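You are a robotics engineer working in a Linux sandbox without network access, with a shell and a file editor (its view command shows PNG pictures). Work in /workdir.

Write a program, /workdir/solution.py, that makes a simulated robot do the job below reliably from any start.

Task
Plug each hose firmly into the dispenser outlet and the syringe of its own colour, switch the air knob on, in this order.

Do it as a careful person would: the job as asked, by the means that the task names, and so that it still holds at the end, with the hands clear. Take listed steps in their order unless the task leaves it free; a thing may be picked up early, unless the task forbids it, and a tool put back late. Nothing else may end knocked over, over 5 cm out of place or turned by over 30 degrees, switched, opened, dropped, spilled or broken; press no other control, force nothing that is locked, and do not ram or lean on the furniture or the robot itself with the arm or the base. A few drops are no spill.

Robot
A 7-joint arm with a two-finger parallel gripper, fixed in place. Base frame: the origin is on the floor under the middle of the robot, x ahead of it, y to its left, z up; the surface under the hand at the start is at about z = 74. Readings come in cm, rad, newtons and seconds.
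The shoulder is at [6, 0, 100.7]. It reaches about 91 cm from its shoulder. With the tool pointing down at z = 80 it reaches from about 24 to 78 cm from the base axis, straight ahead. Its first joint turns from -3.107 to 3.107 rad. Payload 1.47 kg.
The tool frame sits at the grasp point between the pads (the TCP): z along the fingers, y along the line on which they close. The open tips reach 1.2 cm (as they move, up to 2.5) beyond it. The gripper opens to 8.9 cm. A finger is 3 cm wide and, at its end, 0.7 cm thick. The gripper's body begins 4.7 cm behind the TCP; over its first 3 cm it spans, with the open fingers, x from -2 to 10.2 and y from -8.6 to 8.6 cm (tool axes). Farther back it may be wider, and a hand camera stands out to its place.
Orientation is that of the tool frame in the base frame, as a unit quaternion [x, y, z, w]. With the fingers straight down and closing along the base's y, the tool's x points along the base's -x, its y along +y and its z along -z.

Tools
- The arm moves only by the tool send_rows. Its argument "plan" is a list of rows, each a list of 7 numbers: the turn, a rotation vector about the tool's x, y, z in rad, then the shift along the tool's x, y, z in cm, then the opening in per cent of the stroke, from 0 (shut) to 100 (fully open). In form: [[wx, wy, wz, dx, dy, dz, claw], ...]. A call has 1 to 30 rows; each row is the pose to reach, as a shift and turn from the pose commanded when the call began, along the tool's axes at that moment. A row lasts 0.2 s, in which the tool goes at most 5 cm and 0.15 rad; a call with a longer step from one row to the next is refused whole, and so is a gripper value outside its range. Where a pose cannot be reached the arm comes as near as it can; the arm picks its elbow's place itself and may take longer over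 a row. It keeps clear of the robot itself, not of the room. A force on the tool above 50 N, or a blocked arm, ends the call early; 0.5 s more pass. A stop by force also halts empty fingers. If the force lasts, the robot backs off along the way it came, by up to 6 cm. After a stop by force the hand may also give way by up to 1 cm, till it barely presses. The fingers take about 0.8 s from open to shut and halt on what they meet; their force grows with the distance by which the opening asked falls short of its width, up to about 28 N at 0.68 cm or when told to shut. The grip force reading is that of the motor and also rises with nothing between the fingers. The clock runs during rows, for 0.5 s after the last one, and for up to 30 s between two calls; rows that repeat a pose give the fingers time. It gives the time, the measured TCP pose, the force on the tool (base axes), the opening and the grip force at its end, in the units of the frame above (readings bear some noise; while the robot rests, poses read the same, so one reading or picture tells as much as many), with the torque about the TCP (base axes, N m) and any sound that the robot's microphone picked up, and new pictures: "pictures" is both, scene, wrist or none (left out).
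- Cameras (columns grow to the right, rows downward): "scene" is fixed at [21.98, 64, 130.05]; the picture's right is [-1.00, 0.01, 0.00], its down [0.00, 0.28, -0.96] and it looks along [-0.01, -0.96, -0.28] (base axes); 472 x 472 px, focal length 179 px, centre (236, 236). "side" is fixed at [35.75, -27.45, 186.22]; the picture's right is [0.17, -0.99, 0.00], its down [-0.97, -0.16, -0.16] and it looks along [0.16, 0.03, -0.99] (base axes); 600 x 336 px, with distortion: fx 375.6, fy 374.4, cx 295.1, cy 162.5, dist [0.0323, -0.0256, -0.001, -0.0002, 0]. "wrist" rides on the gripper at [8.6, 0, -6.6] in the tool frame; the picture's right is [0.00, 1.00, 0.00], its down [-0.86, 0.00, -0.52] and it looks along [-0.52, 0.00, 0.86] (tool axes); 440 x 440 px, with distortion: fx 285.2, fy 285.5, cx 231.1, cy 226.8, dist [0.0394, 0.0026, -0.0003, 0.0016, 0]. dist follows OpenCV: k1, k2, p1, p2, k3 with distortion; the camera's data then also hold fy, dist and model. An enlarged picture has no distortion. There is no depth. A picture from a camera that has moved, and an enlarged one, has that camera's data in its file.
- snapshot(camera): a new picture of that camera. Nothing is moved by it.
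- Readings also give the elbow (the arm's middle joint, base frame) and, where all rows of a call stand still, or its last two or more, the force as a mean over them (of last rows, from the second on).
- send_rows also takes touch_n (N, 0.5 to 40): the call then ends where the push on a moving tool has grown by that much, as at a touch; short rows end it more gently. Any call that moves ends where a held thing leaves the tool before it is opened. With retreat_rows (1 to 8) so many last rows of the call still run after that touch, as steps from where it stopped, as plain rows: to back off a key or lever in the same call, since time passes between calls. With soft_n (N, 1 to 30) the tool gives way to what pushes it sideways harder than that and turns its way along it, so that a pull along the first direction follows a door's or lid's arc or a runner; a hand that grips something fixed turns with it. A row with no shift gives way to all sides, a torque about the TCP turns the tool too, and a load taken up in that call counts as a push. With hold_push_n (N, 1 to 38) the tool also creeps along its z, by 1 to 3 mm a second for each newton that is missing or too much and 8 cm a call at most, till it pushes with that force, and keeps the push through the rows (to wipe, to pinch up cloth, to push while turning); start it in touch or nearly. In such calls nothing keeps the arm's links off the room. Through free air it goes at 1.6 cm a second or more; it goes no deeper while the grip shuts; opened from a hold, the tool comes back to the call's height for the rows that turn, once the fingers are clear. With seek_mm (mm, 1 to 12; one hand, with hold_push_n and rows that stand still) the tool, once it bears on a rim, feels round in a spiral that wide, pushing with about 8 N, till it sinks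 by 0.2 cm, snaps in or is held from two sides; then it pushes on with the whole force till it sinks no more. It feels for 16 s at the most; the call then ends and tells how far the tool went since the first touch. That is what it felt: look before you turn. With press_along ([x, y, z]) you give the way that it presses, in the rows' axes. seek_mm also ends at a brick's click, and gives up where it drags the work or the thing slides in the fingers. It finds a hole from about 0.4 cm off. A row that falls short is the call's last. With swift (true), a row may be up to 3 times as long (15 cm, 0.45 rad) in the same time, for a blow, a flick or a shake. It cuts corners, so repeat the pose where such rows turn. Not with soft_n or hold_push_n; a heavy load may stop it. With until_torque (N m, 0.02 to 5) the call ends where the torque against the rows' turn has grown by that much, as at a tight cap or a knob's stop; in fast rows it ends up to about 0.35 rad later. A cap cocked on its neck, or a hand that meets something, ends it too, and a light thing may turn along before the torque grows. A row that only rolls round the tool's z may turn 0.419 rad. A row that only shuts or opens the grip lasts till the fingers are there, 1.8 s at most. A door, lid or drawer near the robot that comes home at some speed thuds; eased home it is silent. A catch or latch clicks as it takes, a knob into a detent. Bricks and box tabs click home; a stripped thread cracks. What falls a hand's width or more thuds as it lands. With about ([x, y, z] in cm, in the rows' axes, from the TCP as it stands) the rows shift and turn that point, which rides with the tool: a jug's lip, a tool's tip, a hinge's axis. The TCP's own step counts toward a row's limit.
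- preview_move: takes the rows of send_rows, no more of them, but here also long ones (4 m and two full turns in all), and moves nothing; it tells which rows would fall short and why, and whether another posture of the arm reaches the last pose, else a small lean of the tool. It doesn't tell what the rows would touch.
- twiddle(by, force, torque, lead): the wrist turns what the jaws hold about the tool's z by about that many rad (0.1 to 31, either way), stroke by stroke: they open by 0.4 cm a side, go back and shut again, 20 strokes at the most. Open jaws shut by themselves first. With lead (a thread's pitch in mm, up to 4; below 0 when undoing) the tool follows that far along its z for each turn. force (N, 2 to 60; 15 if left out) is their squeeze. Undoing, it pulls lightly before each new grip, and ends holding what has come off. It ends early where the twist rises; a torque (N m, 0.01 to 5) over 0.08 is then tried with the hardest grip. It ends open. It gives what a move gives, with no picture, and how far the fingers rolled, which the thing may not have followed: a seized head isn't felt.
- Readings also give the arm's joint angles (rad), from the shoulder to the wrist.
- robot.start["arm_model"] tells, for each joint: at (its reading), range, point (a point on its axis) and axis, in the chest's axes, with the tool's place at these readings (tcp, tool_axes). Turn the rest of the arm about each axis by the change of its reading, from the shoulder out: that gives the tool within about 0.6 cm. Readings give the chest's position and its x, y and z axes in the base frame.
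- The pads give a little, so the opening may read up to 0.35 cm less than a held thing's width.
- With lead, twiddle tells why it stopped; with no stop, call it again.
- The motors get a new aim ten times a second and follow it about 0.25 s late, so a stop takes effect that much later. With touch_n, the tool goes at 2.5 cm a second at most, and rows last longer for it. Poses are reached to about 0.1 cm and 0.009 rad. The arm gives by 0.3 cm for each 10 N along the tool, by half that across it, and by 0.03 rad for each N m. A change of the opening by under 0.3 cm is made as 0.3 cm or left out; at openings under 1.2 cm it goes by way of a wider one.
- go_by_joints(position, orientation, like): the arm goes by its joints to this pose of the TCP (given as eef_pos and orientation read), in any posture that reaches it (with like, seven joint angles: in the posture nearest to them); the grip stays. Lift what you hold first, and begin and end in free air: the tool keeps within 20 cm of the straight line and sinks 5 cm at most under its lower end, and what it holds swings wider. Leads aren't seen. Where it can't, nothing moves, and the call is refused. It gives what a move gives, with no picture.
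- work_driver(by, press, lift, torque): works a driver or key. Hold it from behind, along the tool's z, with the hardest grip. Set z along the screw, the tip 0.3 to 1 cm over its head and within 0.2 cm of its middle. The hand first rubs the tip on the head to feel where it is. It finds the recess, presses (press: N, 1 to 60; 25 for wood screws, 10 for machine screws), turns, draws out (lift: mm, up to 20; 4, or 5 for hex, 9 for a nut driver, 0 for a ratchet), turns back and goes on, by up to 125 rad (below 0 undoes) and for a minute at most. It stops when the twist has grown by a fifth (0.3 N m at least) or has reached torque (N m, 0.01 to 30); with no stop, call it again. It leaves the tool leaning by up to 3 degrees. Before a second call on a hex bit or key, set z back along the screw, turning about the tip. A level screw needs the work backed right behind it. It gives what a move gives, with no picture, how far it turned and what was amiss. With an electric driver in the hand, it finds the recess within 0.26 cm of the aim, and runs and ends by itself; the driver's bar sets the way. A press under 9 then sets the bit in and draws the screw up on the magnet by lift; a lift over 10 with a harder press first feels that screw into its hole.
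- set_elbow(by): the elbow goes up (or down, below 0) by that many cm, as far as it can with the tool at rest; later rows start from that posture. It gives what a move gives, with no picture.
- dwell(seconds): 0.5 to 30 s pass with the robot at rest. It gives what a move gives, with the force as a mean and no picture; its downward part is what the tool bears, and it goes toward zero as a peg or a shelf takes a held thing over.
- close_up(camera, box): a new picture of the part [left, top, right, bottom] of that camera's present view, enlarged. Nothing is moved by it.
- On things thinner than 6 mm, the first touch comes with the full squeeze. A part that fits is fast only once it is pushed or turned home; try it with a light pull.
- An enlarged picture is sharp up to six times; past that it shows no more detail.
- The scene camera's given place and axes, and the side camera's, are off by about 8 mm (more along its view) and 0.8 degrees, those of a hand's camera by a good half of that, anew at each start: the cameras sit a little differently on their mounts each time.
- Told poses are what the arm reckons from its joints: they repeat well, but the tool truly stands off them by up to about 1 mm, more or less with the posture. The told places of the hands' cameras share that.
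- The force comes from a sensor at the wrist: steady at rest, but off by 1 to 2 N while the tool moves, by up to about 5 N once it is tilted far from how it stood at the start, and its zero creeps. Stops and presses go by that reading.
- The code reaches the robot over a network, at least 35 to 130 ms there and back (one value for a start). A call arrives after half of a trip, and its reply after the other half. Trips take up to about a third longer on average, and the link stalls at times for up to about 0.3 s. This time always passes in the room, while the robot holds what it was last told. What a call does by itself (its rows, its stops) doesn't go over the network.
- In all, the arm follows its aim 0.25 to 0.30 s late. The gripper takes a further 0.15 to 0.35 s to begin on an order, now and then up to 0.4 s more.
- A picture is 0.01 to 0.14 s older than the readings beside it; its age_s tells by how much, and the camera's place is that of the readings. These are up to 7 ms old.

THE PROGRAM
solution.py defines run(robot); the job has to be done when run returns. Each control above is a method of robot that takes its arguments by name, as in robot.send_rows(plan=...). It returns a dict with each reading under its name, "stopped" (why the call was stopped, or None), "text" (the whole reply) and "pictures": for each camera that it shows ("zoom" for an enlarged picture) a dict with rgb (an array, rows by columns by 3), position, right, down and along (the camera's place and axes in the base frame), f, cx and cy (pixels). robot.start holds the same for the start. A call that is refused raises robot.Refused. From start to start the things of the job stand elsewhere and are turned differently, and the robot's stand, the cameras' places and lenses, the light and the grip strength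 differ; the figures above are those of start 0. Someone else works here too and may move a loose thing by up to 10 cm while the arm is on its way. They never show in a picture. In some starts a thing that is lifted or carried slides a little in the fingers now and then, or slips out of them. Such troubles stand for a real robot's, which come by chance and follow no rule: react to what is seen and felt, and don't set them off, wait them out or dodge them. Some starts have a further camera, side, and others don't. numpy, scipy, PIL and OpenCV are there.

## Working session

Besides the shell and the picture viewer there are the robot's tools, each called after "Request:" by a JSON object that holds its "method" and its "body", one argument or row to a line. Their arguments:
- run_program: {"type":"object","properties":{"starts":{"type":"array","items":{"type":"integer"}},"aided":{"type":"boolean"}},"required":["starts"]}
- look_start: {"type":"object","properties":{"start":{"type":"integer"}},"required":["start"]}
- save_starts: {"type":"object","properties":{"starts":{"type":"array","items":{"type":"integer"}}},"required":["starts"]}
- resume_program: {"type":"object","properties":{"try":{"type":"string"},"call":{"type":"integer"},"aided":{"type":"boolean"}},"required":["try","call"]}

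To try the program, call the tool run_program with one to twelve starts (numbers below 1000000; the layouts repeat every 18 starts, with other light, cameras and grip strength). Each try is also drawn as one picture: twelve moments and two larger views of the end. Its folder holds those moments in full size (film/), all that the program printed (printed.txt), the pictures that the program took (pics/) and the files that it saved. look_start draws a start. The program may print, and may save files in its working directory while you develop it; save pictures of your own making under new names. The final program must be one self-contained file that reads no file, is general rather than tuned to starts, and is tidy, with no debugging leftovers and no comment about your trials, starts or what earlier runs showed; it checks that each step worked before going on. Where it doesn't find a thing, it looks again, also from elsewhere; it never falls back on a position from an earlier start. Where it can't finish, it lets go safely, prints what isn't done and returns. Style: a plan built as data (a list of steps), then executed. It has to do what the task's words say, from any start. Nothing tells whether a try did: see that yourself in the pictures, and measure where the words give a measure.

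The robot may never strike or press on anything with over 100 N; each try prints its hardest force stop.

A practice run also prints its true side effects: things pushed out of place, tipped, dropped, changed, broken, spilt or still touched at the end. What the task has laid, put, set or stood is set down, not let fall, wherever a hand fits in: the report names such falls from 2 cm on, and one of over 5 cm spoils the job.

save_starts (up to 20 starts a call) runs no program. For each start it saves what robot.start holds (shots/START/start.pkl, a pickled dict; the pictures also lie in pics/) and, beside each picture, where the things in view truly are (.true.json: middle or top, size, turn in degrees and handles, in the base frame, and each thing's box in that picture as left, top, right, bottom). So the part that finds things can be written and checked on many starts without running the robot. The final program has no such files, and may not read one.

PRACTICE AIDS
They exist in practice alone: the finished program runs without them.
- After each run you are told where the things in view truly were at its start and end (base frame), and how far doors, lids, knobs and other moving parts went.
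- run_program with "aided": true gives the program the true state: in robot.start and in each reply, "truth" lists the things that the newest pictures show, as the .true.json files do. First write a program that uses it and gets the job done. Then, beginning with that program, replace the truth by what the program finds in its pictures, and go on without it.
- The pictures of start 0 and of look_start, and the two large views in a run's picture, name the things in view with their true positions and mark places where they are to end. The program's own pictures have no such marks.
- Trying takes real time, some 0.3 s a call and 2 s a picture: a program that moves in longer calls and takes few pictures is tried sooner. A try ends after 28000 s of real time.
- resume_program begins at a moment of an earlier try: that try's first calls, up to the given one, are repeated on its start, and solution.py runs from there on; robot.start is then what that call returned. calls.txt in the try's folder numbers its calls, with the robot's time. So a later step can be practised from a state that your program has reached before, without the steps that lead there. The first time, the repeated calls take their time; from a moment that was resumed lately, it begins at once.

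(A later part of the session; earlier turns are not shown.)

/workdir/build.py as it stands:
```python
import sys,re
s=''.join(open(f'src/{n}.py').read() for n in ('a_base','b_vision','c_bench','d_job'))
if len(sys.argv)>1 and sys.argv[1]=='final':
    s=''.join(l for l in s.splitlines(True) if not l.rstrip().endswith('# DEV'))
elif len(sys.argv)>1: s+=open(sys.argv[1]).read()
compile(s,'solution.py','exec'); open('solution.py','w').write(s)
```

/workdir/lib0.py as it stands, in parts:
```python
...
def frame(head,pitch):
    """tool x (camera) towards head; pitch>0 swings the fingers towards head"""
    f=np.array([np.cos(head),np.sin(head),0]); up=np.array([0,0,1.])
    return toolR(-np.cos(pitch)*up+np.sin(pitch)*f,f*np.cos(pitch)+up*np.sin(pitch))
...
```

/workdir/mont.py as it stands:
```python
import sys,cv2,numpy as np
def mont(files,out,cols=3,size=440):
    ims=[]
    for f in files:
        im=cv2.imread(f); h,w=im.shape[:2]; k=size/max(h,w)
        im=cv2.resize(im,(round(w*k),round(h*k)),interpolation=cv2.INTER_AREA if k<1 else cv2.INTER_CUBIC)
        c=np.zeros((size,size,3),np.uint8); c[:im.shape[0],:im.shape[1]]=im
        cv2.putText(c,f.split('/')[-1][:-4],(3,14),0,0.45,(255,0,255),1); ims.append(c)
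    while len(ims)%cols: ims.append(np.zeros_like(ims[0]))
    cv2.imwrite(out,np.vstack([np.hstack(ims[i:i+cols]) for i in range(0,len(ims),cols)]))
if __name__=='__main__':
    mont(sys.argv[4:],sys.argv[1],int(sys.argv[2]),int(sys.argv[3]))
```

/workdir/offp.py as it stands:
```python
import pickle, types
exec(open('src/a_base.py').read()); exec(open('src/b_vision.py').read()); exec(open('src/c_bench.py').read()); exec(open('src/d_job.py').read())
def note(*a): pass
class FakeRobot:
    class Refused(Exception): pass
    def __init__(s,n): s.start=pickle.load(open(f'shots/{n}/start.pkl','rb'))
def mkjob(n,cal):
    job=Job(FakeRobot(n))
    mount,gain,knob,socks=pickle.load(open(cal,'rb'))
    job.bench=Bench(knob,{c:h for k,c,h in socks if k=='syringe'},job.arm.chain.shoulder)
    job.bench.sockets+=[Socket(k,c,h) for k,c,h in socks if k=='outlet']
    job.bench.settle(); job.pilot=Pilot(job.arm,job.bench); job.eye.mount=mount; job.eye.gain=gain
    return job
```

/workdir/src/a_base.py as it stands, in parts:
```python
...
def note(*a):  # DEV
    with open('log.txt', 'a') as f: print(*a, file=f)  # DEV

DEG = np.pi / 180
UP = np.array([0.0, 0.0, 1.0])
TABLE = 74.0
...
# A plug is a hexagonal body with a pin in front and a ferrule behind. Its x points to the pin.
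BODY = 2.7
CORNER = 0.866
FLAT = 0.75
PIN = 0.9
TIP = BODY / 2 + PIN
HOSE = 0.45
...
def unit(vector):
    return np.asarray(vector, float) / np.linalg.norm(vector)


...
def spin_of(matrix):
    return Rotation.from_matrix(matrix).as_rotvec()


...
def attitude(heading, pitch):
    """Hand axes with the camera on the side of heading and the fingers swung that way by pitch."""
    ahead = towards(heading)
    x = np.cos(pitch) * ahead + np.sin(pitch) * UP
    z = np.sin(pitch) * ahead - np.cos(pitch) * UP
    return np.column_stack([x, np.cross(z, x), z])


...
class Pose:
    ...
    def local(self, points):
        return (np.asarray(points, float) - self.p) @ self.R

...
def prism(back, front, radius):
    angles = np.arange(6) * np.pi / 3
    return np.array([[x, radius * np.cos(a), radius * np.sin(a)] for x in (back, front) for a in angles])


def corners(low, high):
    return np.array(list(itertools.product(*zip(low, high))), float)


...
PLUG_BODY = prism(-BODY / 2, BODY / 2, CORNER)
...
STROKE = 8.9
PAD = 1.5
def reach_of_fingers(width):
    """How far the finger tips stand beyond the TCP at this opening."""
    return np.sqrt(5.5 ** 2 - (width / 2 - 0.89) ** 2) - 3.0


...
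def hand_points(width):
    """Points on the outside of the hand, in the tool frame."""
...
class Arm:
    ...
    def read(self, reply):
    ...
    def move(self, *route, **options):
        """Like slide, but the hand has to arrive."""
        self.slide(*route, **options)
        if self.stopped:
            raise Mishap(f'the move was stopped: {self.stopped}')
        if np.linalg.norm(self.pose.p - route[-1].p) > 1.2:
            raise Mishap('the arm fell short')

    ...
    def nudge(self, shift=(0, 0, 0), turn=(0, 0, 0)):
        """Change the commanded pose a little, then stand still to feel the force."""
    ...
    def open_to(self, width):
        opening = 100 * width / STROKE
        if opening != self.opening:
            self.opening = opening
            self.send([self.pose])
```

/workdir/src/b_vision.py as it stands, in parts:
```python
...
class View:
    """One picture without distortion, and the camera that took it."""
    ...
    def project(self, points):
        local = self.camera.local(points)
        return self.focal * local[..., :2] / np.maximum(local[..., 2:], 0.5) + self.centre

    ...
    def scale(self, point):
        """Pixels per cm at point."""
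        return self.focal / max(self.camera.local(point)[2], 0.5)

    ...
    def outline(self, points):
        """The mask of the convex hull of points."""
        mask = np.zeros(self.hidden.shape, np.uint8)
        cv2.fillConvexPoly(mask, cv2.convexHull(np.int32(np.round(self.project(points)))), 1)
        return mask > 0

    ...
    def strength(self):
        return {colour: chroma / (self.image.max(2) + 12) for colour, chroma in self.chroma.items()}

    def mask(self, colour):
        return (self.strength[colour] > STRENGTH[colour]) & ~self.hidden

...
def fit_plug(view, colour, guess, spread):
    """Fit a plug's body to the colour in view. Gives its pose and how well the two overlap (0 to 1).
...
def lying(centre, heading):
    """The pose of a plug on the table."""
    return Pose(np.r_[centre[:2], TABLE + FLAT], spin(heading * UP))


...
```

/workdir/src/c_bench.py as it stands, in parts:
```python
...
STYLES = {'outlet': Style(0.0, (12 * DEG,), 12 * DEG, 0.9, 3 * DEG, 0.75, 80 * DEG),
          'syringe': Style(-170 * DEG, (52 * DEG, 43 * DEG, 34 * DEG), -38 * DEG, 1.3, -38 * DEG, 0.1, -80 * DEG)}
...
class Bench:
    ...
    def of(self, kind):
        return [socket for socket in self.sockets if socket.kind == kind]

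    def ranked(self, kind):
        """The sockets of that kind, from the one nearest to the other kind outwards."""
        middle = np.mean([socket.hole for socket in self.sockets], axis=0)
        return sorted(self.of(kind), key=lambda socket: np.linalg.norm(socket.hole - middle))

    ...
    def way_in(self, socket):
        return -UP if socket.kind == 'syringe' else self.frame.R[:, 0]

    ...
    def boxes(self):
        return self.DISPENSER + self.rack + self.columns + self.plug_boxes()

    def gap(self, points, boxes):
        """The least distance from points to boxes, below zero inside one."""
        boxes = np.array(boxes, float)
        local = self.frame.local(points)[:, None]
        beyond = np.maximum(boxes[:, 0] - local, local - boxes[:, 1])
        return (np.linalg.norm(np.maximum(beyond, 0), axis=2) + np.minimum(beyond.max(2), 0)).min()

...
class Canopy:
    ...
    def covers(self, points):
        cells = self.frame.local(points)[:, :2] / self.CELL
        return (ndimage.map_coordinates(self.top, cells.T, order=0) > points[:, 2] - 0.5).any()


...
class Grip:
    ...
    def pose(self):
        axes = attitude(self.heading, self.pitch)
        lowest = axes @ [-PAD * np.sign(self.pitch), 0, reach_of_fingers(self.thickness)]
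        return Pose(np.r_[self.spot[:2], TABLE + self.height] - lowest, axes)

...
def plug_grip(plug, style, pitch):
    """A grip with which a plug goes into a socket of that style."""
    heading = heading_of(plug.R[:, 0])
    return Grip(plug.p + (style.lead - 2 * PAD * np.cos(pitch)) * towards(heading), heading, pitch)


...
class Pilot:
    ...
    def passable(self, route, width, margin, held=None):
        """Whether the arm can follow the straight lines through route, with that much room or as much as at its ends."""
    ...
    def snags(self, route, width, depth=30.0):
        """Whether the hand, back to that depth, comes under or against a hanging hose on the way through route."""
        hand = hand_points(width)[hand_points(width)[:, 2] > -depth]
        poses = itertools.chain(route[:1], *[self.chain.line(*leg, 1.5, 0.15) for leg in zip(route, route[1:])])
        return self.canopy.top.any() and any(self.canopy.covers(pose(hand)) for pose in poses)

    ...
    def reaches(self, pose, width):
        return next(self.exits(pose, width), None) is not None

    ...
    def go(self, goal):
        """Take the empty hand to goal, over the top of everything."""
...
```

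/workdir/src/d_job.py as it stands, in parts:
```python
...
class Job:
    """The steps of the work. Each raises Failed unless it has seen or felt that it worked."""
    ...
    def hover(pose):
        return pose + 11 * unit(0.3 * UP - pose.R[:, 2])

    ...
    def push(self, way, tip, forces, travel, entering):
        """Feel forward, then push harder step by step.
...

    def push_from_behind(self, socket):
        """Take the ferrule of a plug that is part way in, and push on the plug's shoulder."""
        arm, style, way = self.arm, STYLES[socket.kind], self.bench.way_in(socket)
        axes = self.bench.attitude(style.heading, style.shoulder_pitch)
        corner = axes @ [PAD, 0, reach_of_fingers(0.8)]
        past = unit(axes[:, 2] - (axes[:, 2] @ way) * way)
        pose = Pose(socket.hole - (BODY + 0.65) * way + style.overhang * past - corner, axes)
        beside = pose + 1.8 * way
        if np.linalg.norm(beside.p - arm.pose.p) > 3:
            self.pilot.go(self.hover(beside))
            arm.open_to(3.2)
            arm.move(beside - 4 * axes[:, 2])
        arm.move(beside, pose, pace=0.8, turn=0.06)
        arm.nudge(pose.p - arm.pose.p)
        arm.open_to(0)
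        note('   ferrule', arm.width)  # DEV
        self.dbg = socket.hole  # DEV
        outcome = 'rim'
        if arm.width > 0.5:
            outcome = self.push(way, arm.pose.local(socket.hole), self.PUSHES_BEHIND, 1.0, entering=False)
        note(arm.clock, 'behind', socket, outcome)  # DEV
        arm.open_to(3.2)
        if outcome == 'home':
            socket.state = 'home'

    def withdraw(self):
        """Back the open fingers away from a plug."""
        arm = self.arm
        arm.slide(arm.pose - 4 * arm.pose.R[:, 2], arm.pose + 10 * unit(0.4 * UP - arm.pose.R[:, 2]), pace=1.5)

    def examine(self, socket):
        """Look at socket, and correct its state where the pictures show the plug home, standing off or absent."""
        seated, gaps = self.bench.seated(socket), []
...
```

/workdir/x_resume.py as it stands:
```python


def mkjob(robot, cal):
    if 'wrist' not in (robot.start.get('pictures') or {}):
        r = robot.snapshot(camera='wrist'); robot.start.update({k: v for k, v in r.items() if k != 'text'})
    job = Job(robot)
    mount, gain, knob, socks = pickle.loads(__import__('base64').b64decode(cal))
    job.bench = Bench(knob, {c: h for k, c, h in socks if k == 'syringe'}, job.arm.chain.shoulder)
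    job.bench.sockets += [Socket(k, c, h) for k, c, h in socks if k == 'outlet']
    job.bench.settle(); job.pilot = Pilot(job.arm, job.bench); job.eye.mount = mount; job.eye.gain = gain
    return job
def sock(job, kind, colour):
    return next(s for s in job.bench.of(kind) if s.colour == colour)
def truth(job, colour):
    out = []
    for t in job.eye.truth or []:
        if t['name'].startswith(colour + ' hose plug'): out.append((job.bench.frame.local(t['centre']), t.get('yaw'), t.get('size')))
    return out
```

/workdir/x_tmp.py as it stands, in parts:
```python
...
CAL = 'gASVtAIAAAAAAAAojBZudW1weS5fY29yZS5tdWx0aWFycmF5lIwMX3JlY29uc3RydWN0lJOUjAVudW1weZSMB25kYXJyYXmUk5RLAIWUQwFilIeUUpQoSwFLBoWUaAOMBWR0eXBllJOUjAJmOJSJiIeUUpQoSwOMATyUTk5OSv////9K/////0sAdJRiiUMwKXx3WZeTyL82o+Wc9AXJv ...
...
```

View /workdir/m.png

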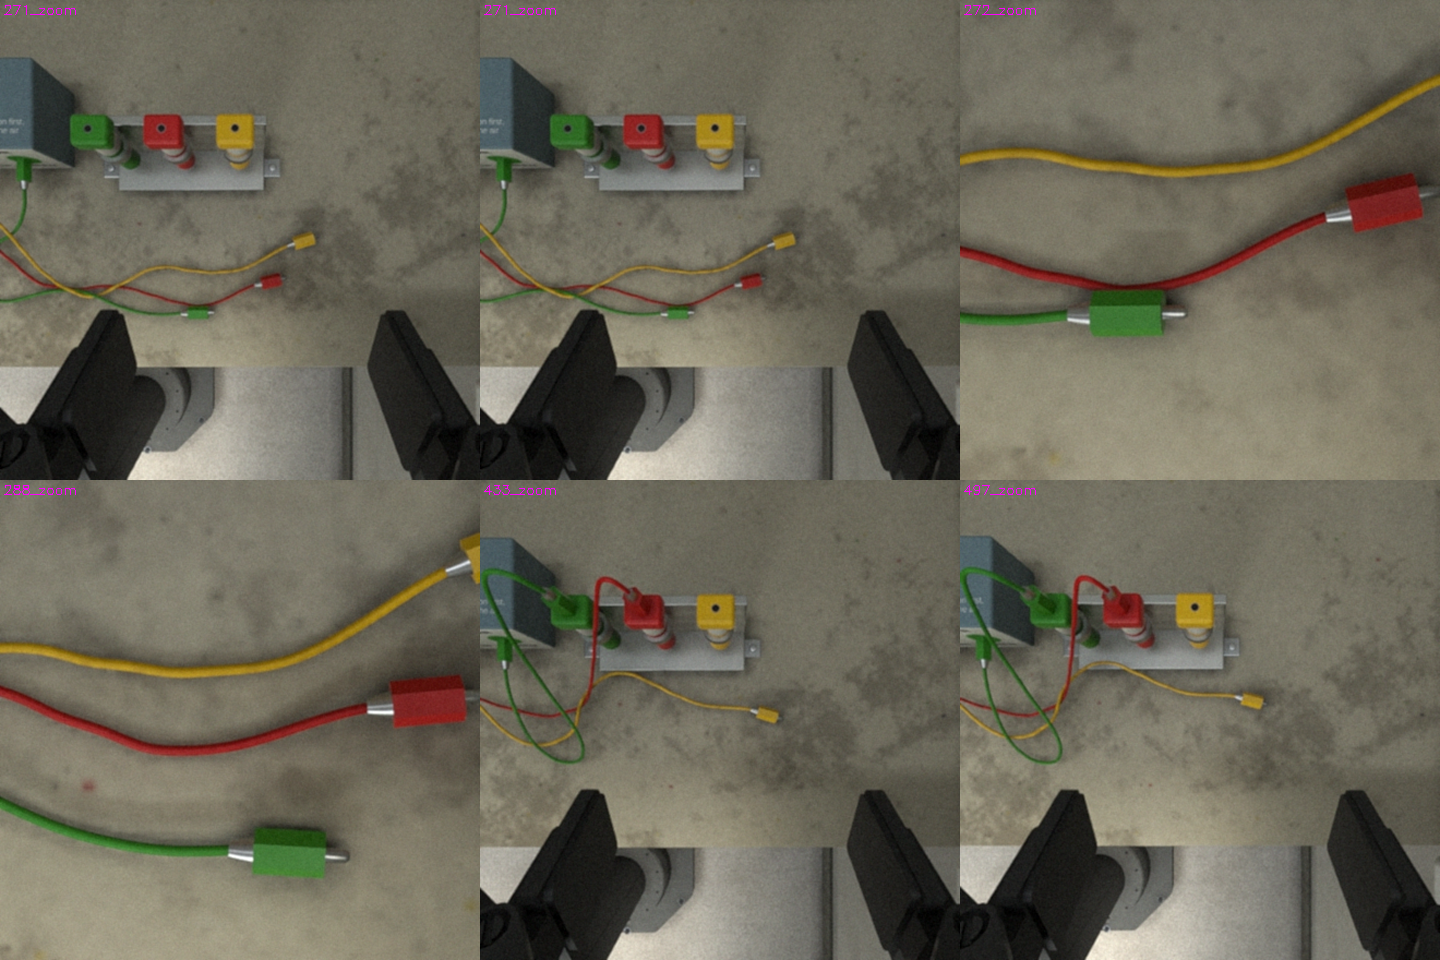

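```bash
cd /workdir && cat > t31.py <<'E'
exec(open('offp.py').read())
import glob,re
job=mkjob(13,'runs/023_start49/cal.pkl'); b=job.bench; P=job.pilot
for s in b.of('outlet')+b.ranked('syringe')[:2]: s.state='home'
sock=b.ranked('syringe')[2]
cs=sorted(glob.glob('runs/023_start49/canopy_*.png')); ts=np.array([int(c[-8:-4]) for c in cs])
for l in open('runs/023_start49/log.txt'):
    m=re.match(r'([\d.]+) free yellow syringe \[\s*(\S+)\s+(\S+)\s+(\S+?)\s*\] (\S+)',l)
    if not m or not 550<float(m[1])<1010: continue
    im=cv2.imread(cs[np.abs(ts-float(m[1])).argmin()],0)[::4,::4][::-1,::-1]
    P.canopy.top=np.where(im>0,im/10+TABLE,0)
    plug=lying(b.frame([float(m[2]),float(m[3]),74.75]),b.heading+float(m[5])*DEG)
    aloft = sock.hole * [1, 1, 0] + P.HIGH * UP - 10 * b.frame.R[:, 0]
    out=[]
    for p in (52,43,34,25):
        g=plug_grip(plug,STYLES['syringe'],p*DEG); pose=g.pose(); h=job.hover(pose)
        out.append((int(P.snags([h,pose],g.opening,depth=10.1)),round(float(b.gap(pose(hand_points(g.opening)),b.boxes())),1),int(P.passable([pose,pose+3*UP,h],g.opening,0.5)),int(P.reaches(h,g.opening))))
    print(m[1],m[2],m[3],m[5],'cover',int(P.canopy.covers(np.linspace(plug.p + 4 * UP, aloft, 40))),out)
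E
python t31.py; awk '/^1464.3/{f=1} f' runs/023_start49/log.txt | grep -v blob | cut -c1-170 | head -14; python mont.py m.png 2 500 runs/023_start49/canopy_0553.png runs/023_start49/canopy_0803.png
```

```text
557.8 -11.81 -36.63 -110 cover 0 [(1, -1.3, 0, 1), (1, -1.2, 0, 1), (1, -1.3, 0, 1), (1, -1.1, 0, 1)]
599.2 -12.94 -38.4 -108 cover 0 [(1, -1.2, 0, 1), (1, -0.9, 0, 0), (1, -1.1, 0, 1), (1, -0.6, 0, 1)]
639.5 -13.37 -40.01 -106 cover 0 [(1, -1.1, 0, 1), (1, -1.1, 0, 1), (1, -0.3, 0, 1), (1, -0.2, 0, 1)]
683.2 -10.73 -38.41 -110 cover 0 [(1, -1.3, 0, 1), (1, -1.2, 0, 0), (1, -1.3, 0, 1), (1, -1.0, 0, 1)]
727.3 -13.38 -39.36 -111 cover 0 [(1, -1.3, 0, 1), (1, -1.3, 0, 0), (1, -0.7, 0, 1), (1, -0.6, 0, 1)]
768.4 -11.7 -40.77 -104 cover 0 [(1, -1.4, 0, 1), (1, -1.4, 0, 0), (1, -1.4, 0, 1), (1, -1.4, 0, 1)]
807.2 -14.63 -40.25 -111 cover 0 [(1, -1.0, 0, 1), (1, -0.9, 0, 0), (1, -0.4, 0, 1), (1, 0.0, 0, 1)]
847.1 -17.11 -39.5 -121 cover 0 [(1, -1.2, 0, 1), (1, -1.1, 1, 1), (1, -0.5, 1, 1), (0, 1.1, 1, 1)]
890.2 -19.21 -38.17 -130 cover 0 [(1, -1.3, 0, 0), (1, -0.8, 0, 0), (1, -0.3, 0, 1), (0, 2.2, 1, 1)]
935.0 -18.99 -36.9 -133 cover 0 [(1, -1.4, 0, 1), (1, -1.1, 0, 0), (1, -0.7, 1, 1), (0, 1.8, 1, 1)]
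1464.3 free yellow syringe [-19.72 -38.68  74.75] -125 True [(np.True_, False), (np.True_, False), (np.True_, True)]
   relook [ 0.09 -0.03 -0.02] 0.9992449920521501 [] [59.89  3.52 74.72] -171.24391576566586
   down [-0.03  0.06  0.03] [0.5 0.  0.1]
   width 1.68
   inspect [-0.1   0.08 -0.  ] [ 0.    0.16 -0.  ] 0.956 1.68 tip [-0.1   0.08 -0.01]
   carry 21 [array([-18.87, -37.61,  79.5 ]), array([-15.84, -30.95,  84.02]), array([-12.82, -34.29,  94.54]), array([ -6.82, -34.29,  94.54])]
   inspect [-0.01  0.13 -0.  ] [ 0.    0.23 -0.02] 0.934 1.68 tip [-0.01  0.12 -0.01]
   inspect [-0.1   0.09 -0.47] [ 2.41  3.43 -0.04] 0.979 1.68 tip [-0.11  0.09 -0.61]
   inspect [-0.15  0.08 -0.74] [1.55 2.02 0.14] 0.985 1.68 tip [-0.15  0.08 -0.82]
   inspect [-0.12  0.09 -0.56] [1.17 3.48 0.01] 0.981 1.68 tip [-0.12  0.09 -0.7 ]
1486.0 MISHAP the plug has slid too far in the fingers
   carry 21 [array([ -6.76, -34.34,  94.54]), array([-12.76, -34.34,  94.54]), array([-15.81, -30.98,  84.29]), array([-18.87, -37.61,  80.05])]
1516.1 free yellow syringe [-16.24 -34.4   74.73] -169 True [(np.True_, False), (np.True_, False), (np.True_, False)]
   shift [-16.24 -34.4   74.73] -169 0 1.732 0.1 [-5.86 -2.5   0.  ] 6
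```

View /workdir/runs/023_start49/film.png

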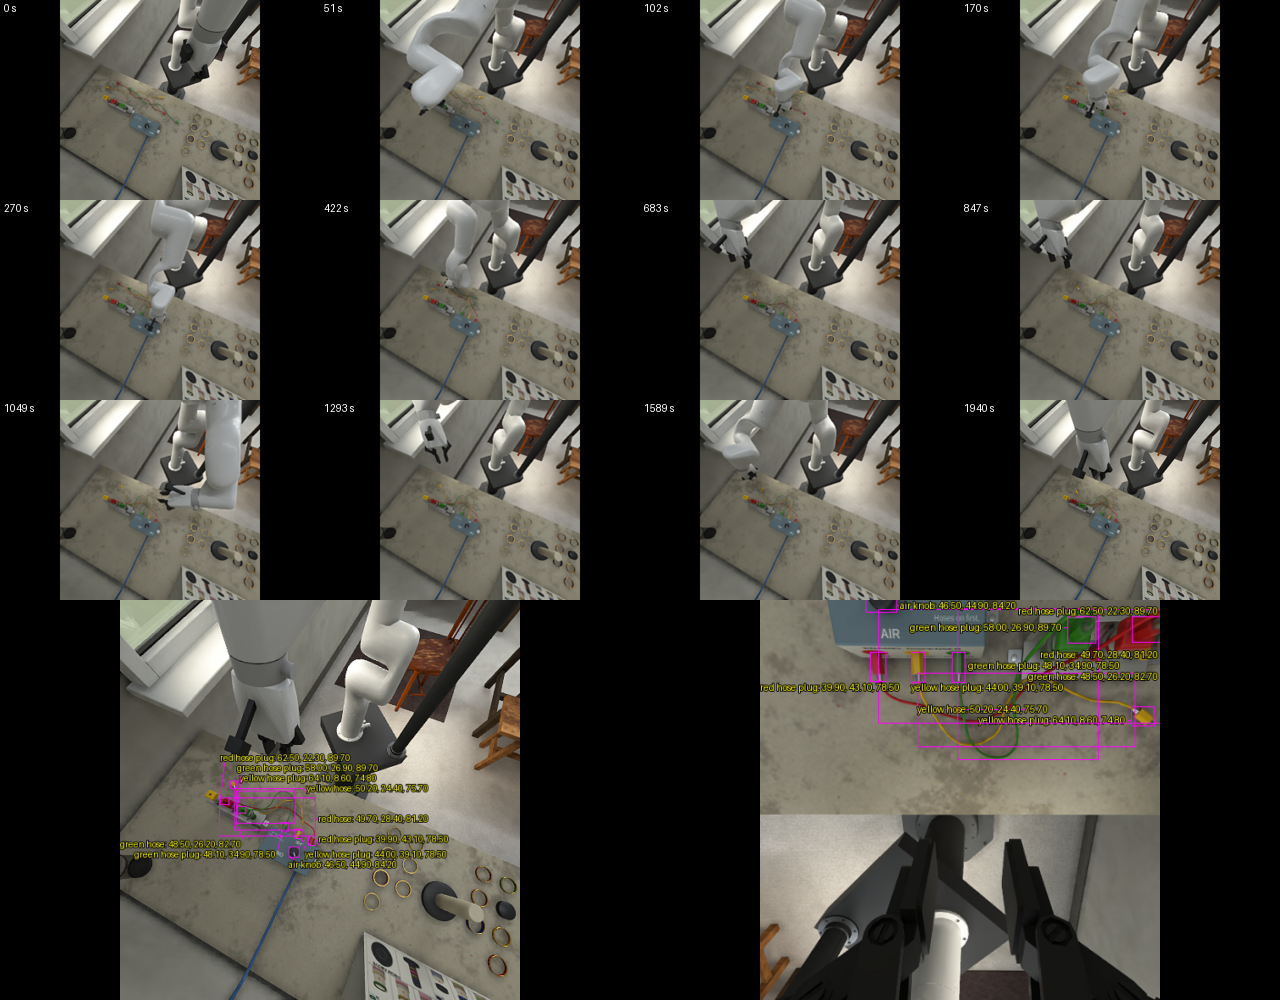

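```bash
cd /workdir && ls runs/023_start21/hand_* runs/023_start49/hand_* | xargs -n1 basename | tr '\n' ' '; cat > hv.py <<'E'
import sys
exec(open('offp.py').read())
def load(f):
    im,fo,ce,cp,cR,gp,gR,pp,pR,col,w,hp,hR=pickle.load(open(f,'rb'))
    v=View.__new__(View); v.image=im.astype(np.float32); v.focal=fo; v.centre=ce; v.camera=Pose(cp,cR); v.hidden=np.zeros(im.shape[:2],bool)
    hand=Pose(hp,hR)
    finger = corners((-1.6, w / 2 - 0.1, -3), (1.6, 2.5, reach_of_fingers(w)))
    for side in (1, -1): v.hidden |= v.outline(hand(finger * [1, side, 1]))
    v.hidden |= v.image.max(2) < 25
    return v,Pose(gp,gR),Pose(pp,pR),col,w
if __name__=='__main__':
  tiles=[]
  for f in sys.argv[1:]:
    v,g,p,col,w=load(f)
    a=np.uint8(np.clip(v.image*1.3,0,255))[:,:,::-1].copy()
    m=np.uint8(v.mask(col))*200+np.uint8(v.hidden)*70; m=cv2.cvtColor(m,cv2.COLOR_GRAY2BGR)
    for im in (a,m):
        cv2.polylines(im,[cv2.convexHull(np.int32(v.project(g(PLUG_BODY))))],True,(255,255,0),1)
        cv2.polylines(im,[cv2.convexHull(np.int32(v.project(p(PLUG_BODY))))],True,(255,0,255),1)
    tiles.append(np.vstack([cv2.resize(a,(330,330)),cv2.resize(m,(330,330))]))
  cv2.imwrite('m.png',np.hstack(tiles))
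E
python hv.py $(ls runs/023_start21/hand_022* runs/023_start21/hand_051* runs/023_start49/hand_14* | head -4)
```

```text
hand_0095.pkl hand_0102.pkl hand_0225.pkl hand_0248.pkl hand_0297.pkl hand_0304.pkl hand_0347.pkl hand_0354.pkl hand_0452.pkl hand_0460.pkl hand_0519.pkl hand_0552.pkl hand_0561.pkl hand_0619.pkl hand_0628.pkl hand_0095.pkl hand_0102.pkl hand_0138.pkl hand_0144.pkl hand_0188.pkl hand_0196.pkl hand_0242.pkl hand_0248.pkl hand_0424.pkl hand_0432.pkl hand_0506.pkl hand_0514.pkl hand_1478.pkl hand_1486.pkl 
```

View /workdir/m.png

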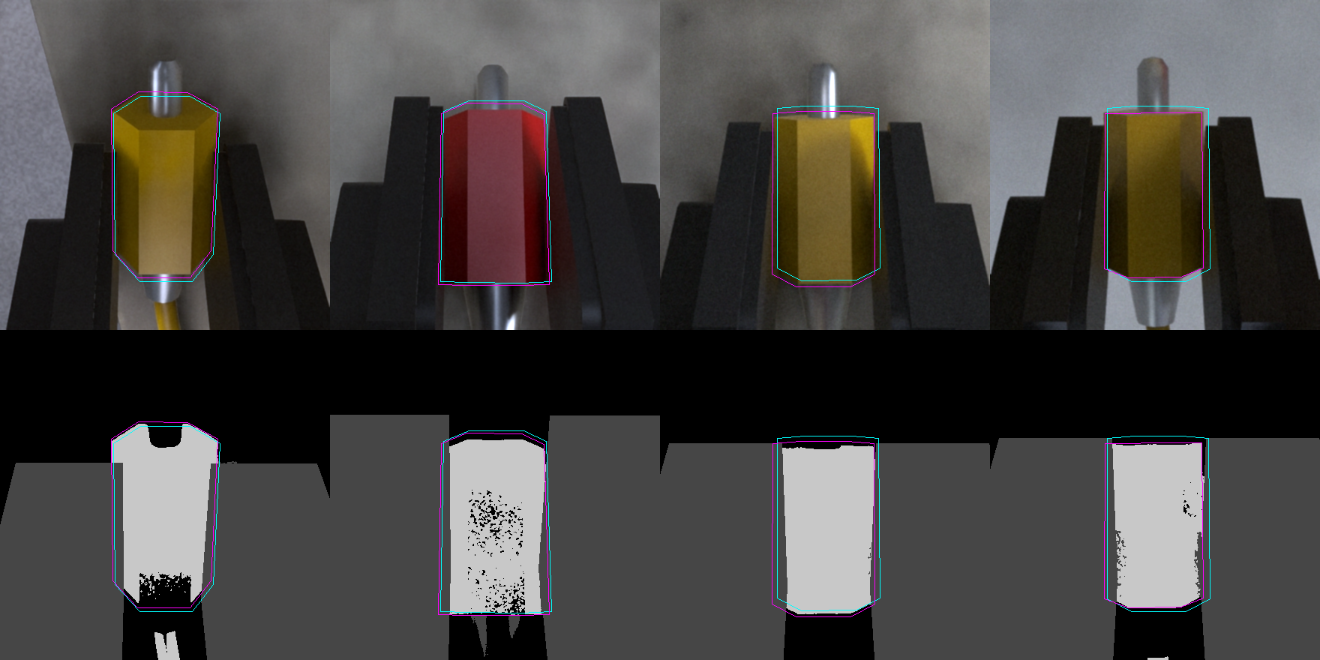

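```bash
cd /workdir && cat > t32.py <<'E'
exec(open('hv.py').read().split("if __name__")[0])
import glob
from multiprocessing import Pool
def prep(f):
    v,g,p,col,w=load(f)
    sc=v.scale(g.p)
    v.strength[col]=ndimage.grey_closing(v.strength[col]*~v.hidden,size=(1,int(1.2*sc)|1))
    return v,g,p,col,w
def one(f):
    d=pickle.load(open(f,'rb')); hand=Pose(d[11],d[12])
    v,g,p,col,w=prep(f)
    s,ms=fit_plug(v,col,g,Job.STEADY)
    l,ml=fit_plug(v,col,s,Job.SLID)
    l2,ml2=fit_plug(v,col,s,np.array([0.4,0.05,0.25,0.002,0.02,0.002]))
    pitch=np.degrees(np.arcsin(g.R[:,0]@hand.R[:,2]))
    return f,hand.p[2]<78 and g.p[2]<75.5,round(pitch),col,w,ms,s.local(l.p),spin_of(s.R.T@l.R)/DEG,ml,s.local(l2.p),ml2,g.local(s.p)
fs=sorted(glob.glob('runs/02[23]*/hand_*.pkl'))
with Pool(2) as P: R=P.map(one,fs)
pickle.dump(R,open('t32.pkl','wb'))
prev=None
for r in R:
    if r[1]: prev=r; continue
    print(r[0][9:16],r[0][-8:-4],r[2],r[3][0],r[4],f'm {prev[5]:.3f}>{r[5]:.3f} dx {r[11][0]:+.2f} | loose z {prev[6][2]:+.2f}>{r[6][2]:+.2f} p {prev[7][1]:+.0f}>{r[7][1]:+.0f} m {r[8]:.3f} | z only {prev[9][2]:+.2f}>{r[9][2]:+.2f} m {r[10]:.3f}')
E
python t32.py
```

```text
start22 0101 12 g 1.72 m 0.976>0.960 dx -0.02 | loose z -0.25>-0.48 p -3>-0 m 0.996 | z only -0.29>-0.49 m 0.996
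start22 0154 12 y 1.72 m 0.978>0.967 dx -0.02 | loose z -0.25>-0.41 p -3>-1 m 0.998 | z only -0.30>-0.43 m 0.997
start22 0230 12 r 1.72 m 0.981>0.969 dx -0.02 | loose z -0.23>-0.38 p -3>-1 m 0.997 | z only -0.28>-0.41 m 0.997
start22 0326 52 g 1.68 m 0.967>0.962 dx -0.02 | loose z -0.46>-0.56 p +0>-1 m 0.995 | z only -0.46>-0.55 m 0.995
start22 0392 52 r 1.68 m 0.970>0.967 dx -0.01 | loose z -0.28>-0.55 p +1>-2 m 0.990 | z only -0.45>-0.54 m 0.991
start22 0460 52 y 1.68 m 0.963>0.964 dx -0.00 | loose z -0.36>-0.64 p +2>-2 m 0.991 | z only -0.50>-0.61 m 0.991
start27 0101 12 g 1.47 m 0.975>0.892 dx +0.24 | loose z -0.29>-1.02 p -2>+13 m 0.980 | z only -0.34>-1.38 m 0.969
start27 0144 12 g 1.68 m 0.976>0.969 dx -0.01 | loose z -0.29>-0.38 p -2>-2 m 0.994 | z only -0.31>-0.41 m 0.995
start27 0195 12 y 1.68 m 0.977>0.966 dx -0.01 | loose z -0.27>-0.40 p -2>-2 m 0.996 | z only -0.31>-0.43 m 0.996
start27 0273 12 r 1.71 m 0.977>0.967 dx -0.01 | loose z -0.28>-0.40 p -2>-2 m 0.996 | z only -0.31>-0.43 m 0.995
start27 0327 52 g 1.68 m 0.973>0.967 dx -0.01 | loose z -0.07>-0.00 p +0>+0 m 0.969 | z only -0.48>-0.54 m 0.997
start27 0395 52 r 1.71 m 0.975>0.969 dx -0.01 | loose z -0.44>-0.54 p +0>-0 m 0.997 | z only -0.45>-0.54 m 0.997
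start27 0478 52 y 1.68 m 0.971>0.967 dx -0.01 | loose z -0.00>-0.00 p +0>-0 m 0.967 | z only -0.45>-0.56 m 0.995
start29 0127 12 g 1.51 m 0.985>0.929 dx +0.10 | loose z -0.19>-0.60 p -1>-2 m 0.996 | z only -0.22>-0.90 m 0.977
start29 0194 12 g 1.48 m 0.983>0.909 dx +0.16 | loose z -0.19>-0.76 p -2>-0 m 0.995 | z only -0.22>-1.08 m 0.970
start29 0234 12 g 1.73 m 0.982>0.971 dx -0.01 | loose z -0.20>-0.31 p -2>-2 m 0.996 | z only -0.23>-0.33 m 0.995
start29 0284 12 y 1.51 m 0.985>0.927 dx +0.13 | loose z -0.17>-0.67 p -2>-2 m 0.997 | z only -0.21>-0.96 m 0.975
start29 0325 12 y 1.51 m 0.985>0.928 dx +0.12 | loose z -0.18>-0.68 p -2>-2 m 0.997 | z only -0.22>-0.95 m 0.977
start29 0391 12 y 1.73 m 0.985>0.976 dx -0.01 | loose z -0.19>-0.31 p -2>-1 m 0.996 | z only -0.22>-0.33 m 0.996
start29 0442 12 r 1.73 m 0.981>0.974 dx -0.01 | loose z -0.22>-0.30 p -2>-2 m 0.996 | z only -0.26>-0.33 m 0.996
start29 0496 52 g 1.68 m 0.971>0.966 dx -0.03 | loose z -0.37>-0.43 p -2>-4 m 0.986 | z only -0.43>-0.42 m 0.983
start29 0565 52 r 1.68 m 0.972>0.970 dx -0.01 | loose z -0.06>-0.06 p -1>-1 m 0.977 | z only -0.41>-0.46 m 0.996
start29 0726 52 y 1.68 m 0.964>0.970 dx -0.02 | loose z -0.38>-0.45 p -2>-2 m 0.993 | z only -0.50>-0.49 m 0.994
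start31 0105 12 g 1.67 m 0.988>0.973 dx -0.01 | loose z -0.13>-0.28 p -2>-2 m 0.994 | z only -0.16>-0.32 m 0.993
start31 0169 12 y 1.67 m 0.986>0.977 dx -0.02 | loose z -0.15>-0.31 p -2>-2 m 0.996 | z only -0.20>-0.34 m 0.995
start31 0219 12 r 1.67 m 0.987>0.978 dx -0.01 | loose z -0.17>-0.28 p -2>-2 m 0.996 | z only -0.19>-0.32 m 0.995
start31 0331 52 g 1.67 m 0.977>0.975 dx -0.01 | loose z -0.05>-0.07 p +1>+1 m 0.980 | z only -0.33>-0.43 m 0.992
start31 0412 52 r 1.67 m 0.982>0.978 dx -0.01 | loose z -0.00>-0.07 p +0>+0 m 0.980 | z only -0.28>-0.42 m 0.992
start18 0097 12 g 1.71 m 0.990>0.979 dx -0.01 | loose z -0.10>-0.22 p -2>-2 m 0.995 | z only -0.12>-0.28 m 0.993
start18 0147 12 y 1.68 m 0.988>0.979 dx -0.01 | loose z -0.15>-0.22 p -2>-3 m 0.994 | z only -0.18>-0.28 m 0.994
start18 0199 12 r 1.68 m 0.990>0.979 dx -0.01 | loose z -0.13>-0.22 p -2>-2 m 0.995 | z only -0.15>-0.27 m 0.995
start18 0255 12 r 1.68 m 0.986>0.978 dx -0.01 | loose z -0.09>-0.22 p -3>-2 m 0.994 | z only -0.14>-0.27 m 0.994
start18 0360 52 g 1.68 m 0.974>0.968 dx -0.01 | loose z -0.44>-0.54 p -0>-2 m 0.996 | z only -0.43>-0.50 m 0.997
start18 0463 52 r 1.68 m 0.975>0.970 dx -0.01 | loose z -0.41>-0.49 p -1>-1 m 0.996 | z only -0.40>-0.46 m 0.997
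start18 0529 52 y 1.71 m 0.976>0.974 dx -0.01 | loose z -0.39>-0.51 p -0>-2 m 0.993 | z only -0.39>-0.47 m 0.992
start19 0139 12 g 1.71 m 0.991>0.981 dx -0.02 | loose z -0.09>-0.22 p -2>-2 m 0.996 | z only -0.11>-0.25 m 0.996
start19 0193 12 y 1.68 m 0.986>0.980 dx -0.02 | loose z -0.14>-0.27 p -2>-1 m 0.997 | z only -0.18>-0.29 m 0.997
start19 0258 12 y 1.71 m 0.985>0.977 dx -0.01 | loose z -0.10>-0.28 p -4>-1 m 0.996 | z only -0.16>-0.30 m 0.996
start19 0455 12 r 1.51 m 0.990>0.947 dx +0.06 | loose z -0.10>-0.47 p -2>-4 m 0.997 | z only -0.13>-0.76 m 0.978
start19 0516 52 g 1.71 m 0.976>0.967 dx -0.01 | loose z -0.39>-0.48 p -1>-2 m 0.993 | z only -0.38>-0.46 m 0.991
start19 0616 52 r 1.48 m 0.987>0.981 dx -0.00 | loose z -0.30>-0.42 p -4>-5 m 0.993 | z only -0.24>-0.36 m 0.991
start19 0683 52 y 1.68 m 0.978>0.971 dx -0.00 | loose z -0.27>-0.50 p +1>-2 m 0.995 | z only -0.35>-0.48 m 0.994
start20 0128 12 g 1.73 m 0.987>0.980 dx -0.01 | loose z -0.09>-0.23 p -2>-1 m 0.996 | z only -0.14>-0.26 m 0.996
start20 0259 12 y 1.67 m 0.988>0.984 dx -0.02 | loose z -0.07>-0.21 p -2>-1 m 0.996 | z only -0.12>-0.23 m 0.996
start20 0331 12 r 1.73 m 0.989>0.983 dx -0.02 | loose z -0.07>-0.20 p -2>-2 m 0.996 | z only -0.11>-0.24 m 0.997
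start20 0438 52 g 1.67 m 0.976>0.970 dx -0.00 | loose z -0.04>-0.45 p -0>-1 m 0.996 | z only -0.34>-0.45 m 0.996
start20 0502 51 r 1.67 m 0.983>0.980 dx -0.02 | loose z -0.11>-0.40 p +0>-5 m 0.997 | z only -0.29>-0.34 m 0.989
start20 0567 52 y 1.67 m 0.980>0.972 dx +0.00 | loose z -0.00>-0.00 p -0>-0 m 0.972 | z only -0.34>-0.44 m 0.995
start21 0102 12 g 1.48 m 0.984>0.919 dx +0.11 | loose z -0.15>-0.69 p -2>+2 m 0.992 | z only -0.20>-0.97 m 0.970
start21 0304 12 y 1.68 m 0.984>0.979 dx -0.01 | loose z -0.16>-0.25 p -2>-2 m 0.995 | z only -0.20>-0.28 m 0.994
start21 0354 12 r 1.72 m 0.988>0.977 dx -0.01 | loose z -0.13>-0.25 p -2>-2 m 0.994 | z only -0.17>-0.30 m 0.993
start21 0460 52 g 1.72 m 0.975>0.969 dx -0.00 | loose z -0.05>-0.44 p -1>-0 m 0.996 | z only -0.39>-0.45 m 0.992
start21 0561 52 r 1.68 m 0.976>0.969 dx -0.04 | loose z -0.05>-0.06 p -1>-1 m 0.979 | z only -0.37>-0.47 m 0.996
start21 0628 52 y 1.68 m 0.974>0.969 dx -0.01 | loose z -0.05>-0.15 p -0>-0 m 0.979 | z only -0.40>-0.51 m 0.995
start23 0103 12 g 1.72 m 0.996>0.988 dx -0.01 | loose z -0.01>-0.11 p -1>-2 m 0.996 | z only -0.03>-0.13 m 0.997
start23 0175 12 y 1.72 m 0.995>0.989 dx -0.01 | loose z +0.02>-0.09 p -1>-2 m 0.995 | z only -0.01>-0.12 m 0.995
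start23 0226 12 r 1.49 m 0.994>0.935 dx +0.18 | loose z -0.01>-0.58 p -1>-1 m 0.997 | z only -0.03>-0.82 m 0.975
start23 0341 43 g 1.68 m 0.984>0.985 dx -0.03 | loose z -0.20>-0.19 p -1>-2 m 0.995 | z only -0.20>-0.19 m 0.991
start23 0444 52 r 1.68 m 0.981>0.978 dx -0.01 | loose z -0.20>-0.05 p -1>-1 m 0.987 | z only -0.26>-0.34 m 0.997
start23 0513 52 y 1.68 m 0.984>0.982 dx -0.02 | loose z -0.11>-0.32 p -1>-0 m 0.995 | z only -0.20>-0.32 m 0.996
start49 0102 12 g 1.52 m 0.983>0.914 dx +0.17 | loose z -0.17>-0.84 p -2>-0 m 0.996 | z only -0.22>-1.09 m 0.969
start49 0144 12 g 1.68 m 0.982>0.967 dx -0.01 | loose z -0.17>-0.36 p -3>-2 m 0.995 | z only -0.22>-0.39 m 0.995
start49 0196 12 y 1.72 m 0.981>0.979 dx -0.02 | loose z -0.23>-0.35 p -2>-1 m 0.996 | z only -0.27>-0.38 m 0.995
start49 0248 12 r 1.72 m 0.983>0.972 dx -0.01 | loose z -0.19>-0.35 p -2>-2 m 0.996 | z only -0.23>-0.37 m 0.995
start49 0432 52 g 1.68 m 0.973>0.963 dx -0.00 | loose z -0.05>-0.12 p -1>-1 m 0.976 | z only -0.41>-0.52 m 0.993
start49 0514 52 r 1.68 m 0.976>0.969 dx -0.00 | loose z -0.05>-0.06 p -1>-1 m 0.974 | z only -0.40>-0.53 m 0.997
start49 1486 34 y 1.68 m 0.963>0.941 dx -0.01 | loose z -0.36>-0.36 p +3>+3 m 0.974 | z only -0.44>-0.74 m 0.991
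```

```bash
cd /workdir && python - <<'E'
import json,glob
f=glob.glob('shots/0/pics/*side*.true.json')+glob.glob('shots/0/*side*.true.json')
d=json.load(open(f[0]))
d=d if isinstance(d,list) else d.get('things',d)
print([ (t['name'],t.get('size')) for t in d][:5])
E
cat > t33.py <<'E'
exec(open('hv.py').read().split("if __name__")[0])
import glob
from multiprocessing import Pool
R=pickle.load(open('t32.pkl','rb'))
def one(a):
    global PLUG_BODY
    f,L=a
    PLUG_BODY=prism(-L/2,L/2,CORNER)
    v,g,p,col,w=load(f); sc=v.scale(g.p)
    v.strength[col]=ndimage.grey_closing(v.strength[col]*~v.hidden,size=(1,int(1.2*sc)|1))
    s,ms=fit_plug(v,col,g,Job.STEADY)
    l2,ml2=fit_plug(v,col,s,np.array([0.4,0.05,0.25,0.002,0.02,0.002]))
    return ms,s.local(l2.p)[2],ml2
for L in (2.7,2.64,2.6,2.55):
  for pitch in (12,52):
    fs=[r[0] for r in R if r[1] and r[2]==pitch][::2]
    with Pool(2) as P: o=np.array(P.map(one,[(f,L) for f in fs]))
    print(L,pitch,len(fs),np.round(o.mean(0),3).tolist(),np.round(o.std(0),3).tolist())
E
python t33.py
```

```text
[('yellow hose', None), ('yellow hose plug', [1.7, 1.5, 4.5]), ('yellow hose plug', [1.7, 1.5, 4.5]), ('green hose', None), ('green hose plug', [1.7, 1.5, 4.5])]
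2.7 12 20 [0.985, -0.2, 0.994] [0.005, 0.073, 0.001]
2.7 52 14 [0.974, -0.391, 0.995] [0.006, 0.078, 0.003]
2.64 12 20 [0.991, -0.093, 0.996] [0.004, 0.074, 0.001]
2.64 52 14 [0.989, -0.149, 0.996] [0.006, 0.074, 0.003]
2.6 12 20 [0.995, -0.018, 0.997] [0.004, 0.075, 0.001]
2.6 52 14 [0.993, 0.007, 0.996] [0.003, 0.067, 0.002]
2.55 12 20 [0.993, 0.078, 0.996] [0.004, 0.078, 0.001]
2.55 52 14 [0.985, 0.204, 0.996] [0.005, 0.062, 0.002]
```

```bash
cd /workdir && cat mkx.py; cat e1.py; python - <<'E'
s=open('src/a_base.py').read()
s=s.replace('BODY = 2.7\n','BODY = 2.6\n').replace('PIN = 0.9\n','PIN = 0.95\n')
open('src/a_base.py','w').write(s)

s=open('src/d_job.py').read()
old=s[s.index('    def push_from_behind(self'):s.index('    def withdraw(self')]
new='''    def push_from_behind(self, socket):
        """Take the ferrule of a plug that is part way in, and push on the plug's shoulder. Gives the outcome."""
        arm, style, way = self.arm, STYLES[socket.kind], self.bench.way_in(socket)
        axes = self.bench.attitude(style.heading, style.shoulder_pitch)
        corner = axes @ [PAD, 0, reach_of_fingers(0.8)]
        past = unit(axes[:, 2] - (axes[:, 2] @ way) * way)
        beside = Pose(socket.hole - (BODY - 1.05) * way + style.overhang * past - corner, axes)
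        if np.linalg.norm(beside.p - arm.pose.p) > 3:
            self.pilot.go(self.hover(beside))
            arm.open_to(3.2)
            arm.move(beside - 4 * axes[:, 2])
        arm.move(beside, pace=0.8, turn=0.06)
        for back in (1.8, 1.45):
            pose = beside - back * way
            arm.move(pose, pace=0.8)
            arm.nudge(pose.p - arm.pose.p)
            arm.open_to(0)
            note('   ferrule', arm.width)  # DEV
            if arm.width > 0.5:
                break
            arm.open_to(3.2)
        else:
            return 'rim'
        self.dbg = socket.hole  # DEV
        outcome = self.push(way, arm.pose.local(socket.hole), self.PUSHES_BEHIND, 1.0, entering=False)
        note(arm.clock, 'behind', socket, outcome)  # DEV
        arm.open_to(3.2)
        if outcome == 'home':
            socket.state = 'home'
        return outcome

'''
s=s.replace(old,new)
open('src/d_job.py','w').write(s)
E
```

```text
import sys,base64,subprocess
# usage: mkx.py cal.pkl exp.py
cal=base64.b64encode(open(sys.argv[1],'rb').read()).decode()
open('x_tmp.py','w').write(open('x_resume.py').read()+f'CAL = {cal!r}\n'+open(sys.argv[2]).read())
subprocess.run(['python','build.py','x_tmp.py'],check=True)
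def run(robot):
    job = mkjob(robot, CAL); arm = job.arm; arm.opening = 100 * arm.width / STROKE
    for s in job.bench.of('outlet'): s.state = 'home'
    for step in make_plan()[8:]:
        r = perform(job, step)
        if r: print(step.aim, r)
```

```bash
cd /workdir && cat > e1.py <<'E'
def run(robot):
    job = mkjob(robot, CAL); arm = job.arm; arm.opening = 100 * arm.width / STROKE
    STYLES['outlet'] = replace(STYLES['outlet'], shoulder_pitch=12 * DEG, overhang=0.25)
    s = job.bench.ranked('outlet')[0]; s.state = 'started'
    job.push_from_behind(s)
    print(open('log.txt').read())
E
python mkx.py runs/023_start21/cal.pkl e1.py
```

```text
(no output)
```

Request:
{"method": "resume_program", "body": {
  "try": "023_start21",
  "call": 79
}}

```text
start 21: the program ran to its end; ended at 152 s after 19 calls; force stops 0; side effects: none; picture: runs/024_start21/film.png
truly, at the start (base frame, cm): yellow hose middle [44.1, -33.0, 74.3]; yellow hose plug middle [41.5, -8.9, 74.7], turned 6.0 degrees; yellow hose plug middle [46.7, -57.1, 74.7], turned -174.0 degrees; green hose middle [50.7, -18.9, 74.3]; green hose plug middle [54.5, 4.9, 74.7], turned -10.0 degrees; green hose plug middle [46.3, -42.7, 74.7], turned 165.0 degrees; red hose middle [56.5, -29.8, 74.3]; red hose plug middle [57.7, -5.6, 74.7], turned -3.0 degrees; red hose plug middle [55.3, -54.0, 74.7], turned 177.0 degrees; air knob middle [69.6, -11.1, 84.2], turned to 0.0 degrees (shut 0.0, open 90.0)
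truly, at the end (base frame, cm): yellow hose middle [41.8, -33.5, 74.3]; yellow hose plug middle [40.1, -9.8, 74.7], turned -12.0 degrees; yellow hose plug middle [46.7, -57.1, 74.7], turned -174.0 degrees; green hose middle [48.3, -24.2, 75.4]; green hose plug middle [63.2, -19.3, 78.7], turned -91.0 degrees; green hose plug middle [46.7, -44.2, 74.7], turned -179.0 degrees; red hose middle [56.5, -29.8, 74.3]; red hose plug middle [57.7, -5.6, 74.7], turned -3.0 degrees; red hose plug middle [55.3, -54.0, 74.7], turned 177.0 degrees; air knob middle [69.6, -11.1, 84.2], turned to 0.0 degrees (shut 0.0, open 90.0); wide blue bangle middle [55.7, 20.4, 74.7], turned 124.0 degrees; wide pink bangle middle [64.4, 20.4, 75.0], turned 107.0 degrees; green bangle middle [47.0, 20.4, 74.4], turned 143.0 degrees; white bangle middle [73.1, 20.4, 74.4], turned 128.0 degrees
truly, parts that move: air knob turns from 0 (shut) to 90 (open) degrees: 0 at the start, 0 to 0 on the way, 0 at the end
   ferrule 0.88
      touch [-4.82  1.22  1.9 ] [-0. -0.  0.]
      8 [-7.92 -0.37  0.44] [-0.    0.   -0.03] 0.88
      15 [-13.83  -0.31  -0.31] [ 0.   -0.   -0.02] 0.88
      22 [-20.82  -0.46  -1.28] [0.03 0.   0.03] 0.88
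      27 [-25.84   0.57   0.46] [ 0.04 -0.02  0.05] 0.88
      31 [-31.26   0.22  -0.56] [0.06 0.   0.1 ] 0.88
      35 [-34.41  -0.49   0.24] [0.08 0.   0.11] 0.88
      38 [-35.65   0.13   0.05] [0.09 0.   0.14] 0.88
      41 [-36.43  -1.06   0.47] [0.1  0.01 0.16] 0.88
      44 [-37.11  -1.83   1.66] [ 0.15 -0.01  0.18] 0.88
      4 [-20.97   3.47   1.24] [ 0.16 -0.01  0.19] 0.88
      0 [-2.13  1.68  0.25] [ 0.15 -0.    0.17] 0.88
149.8 behind green outlet stiff
```

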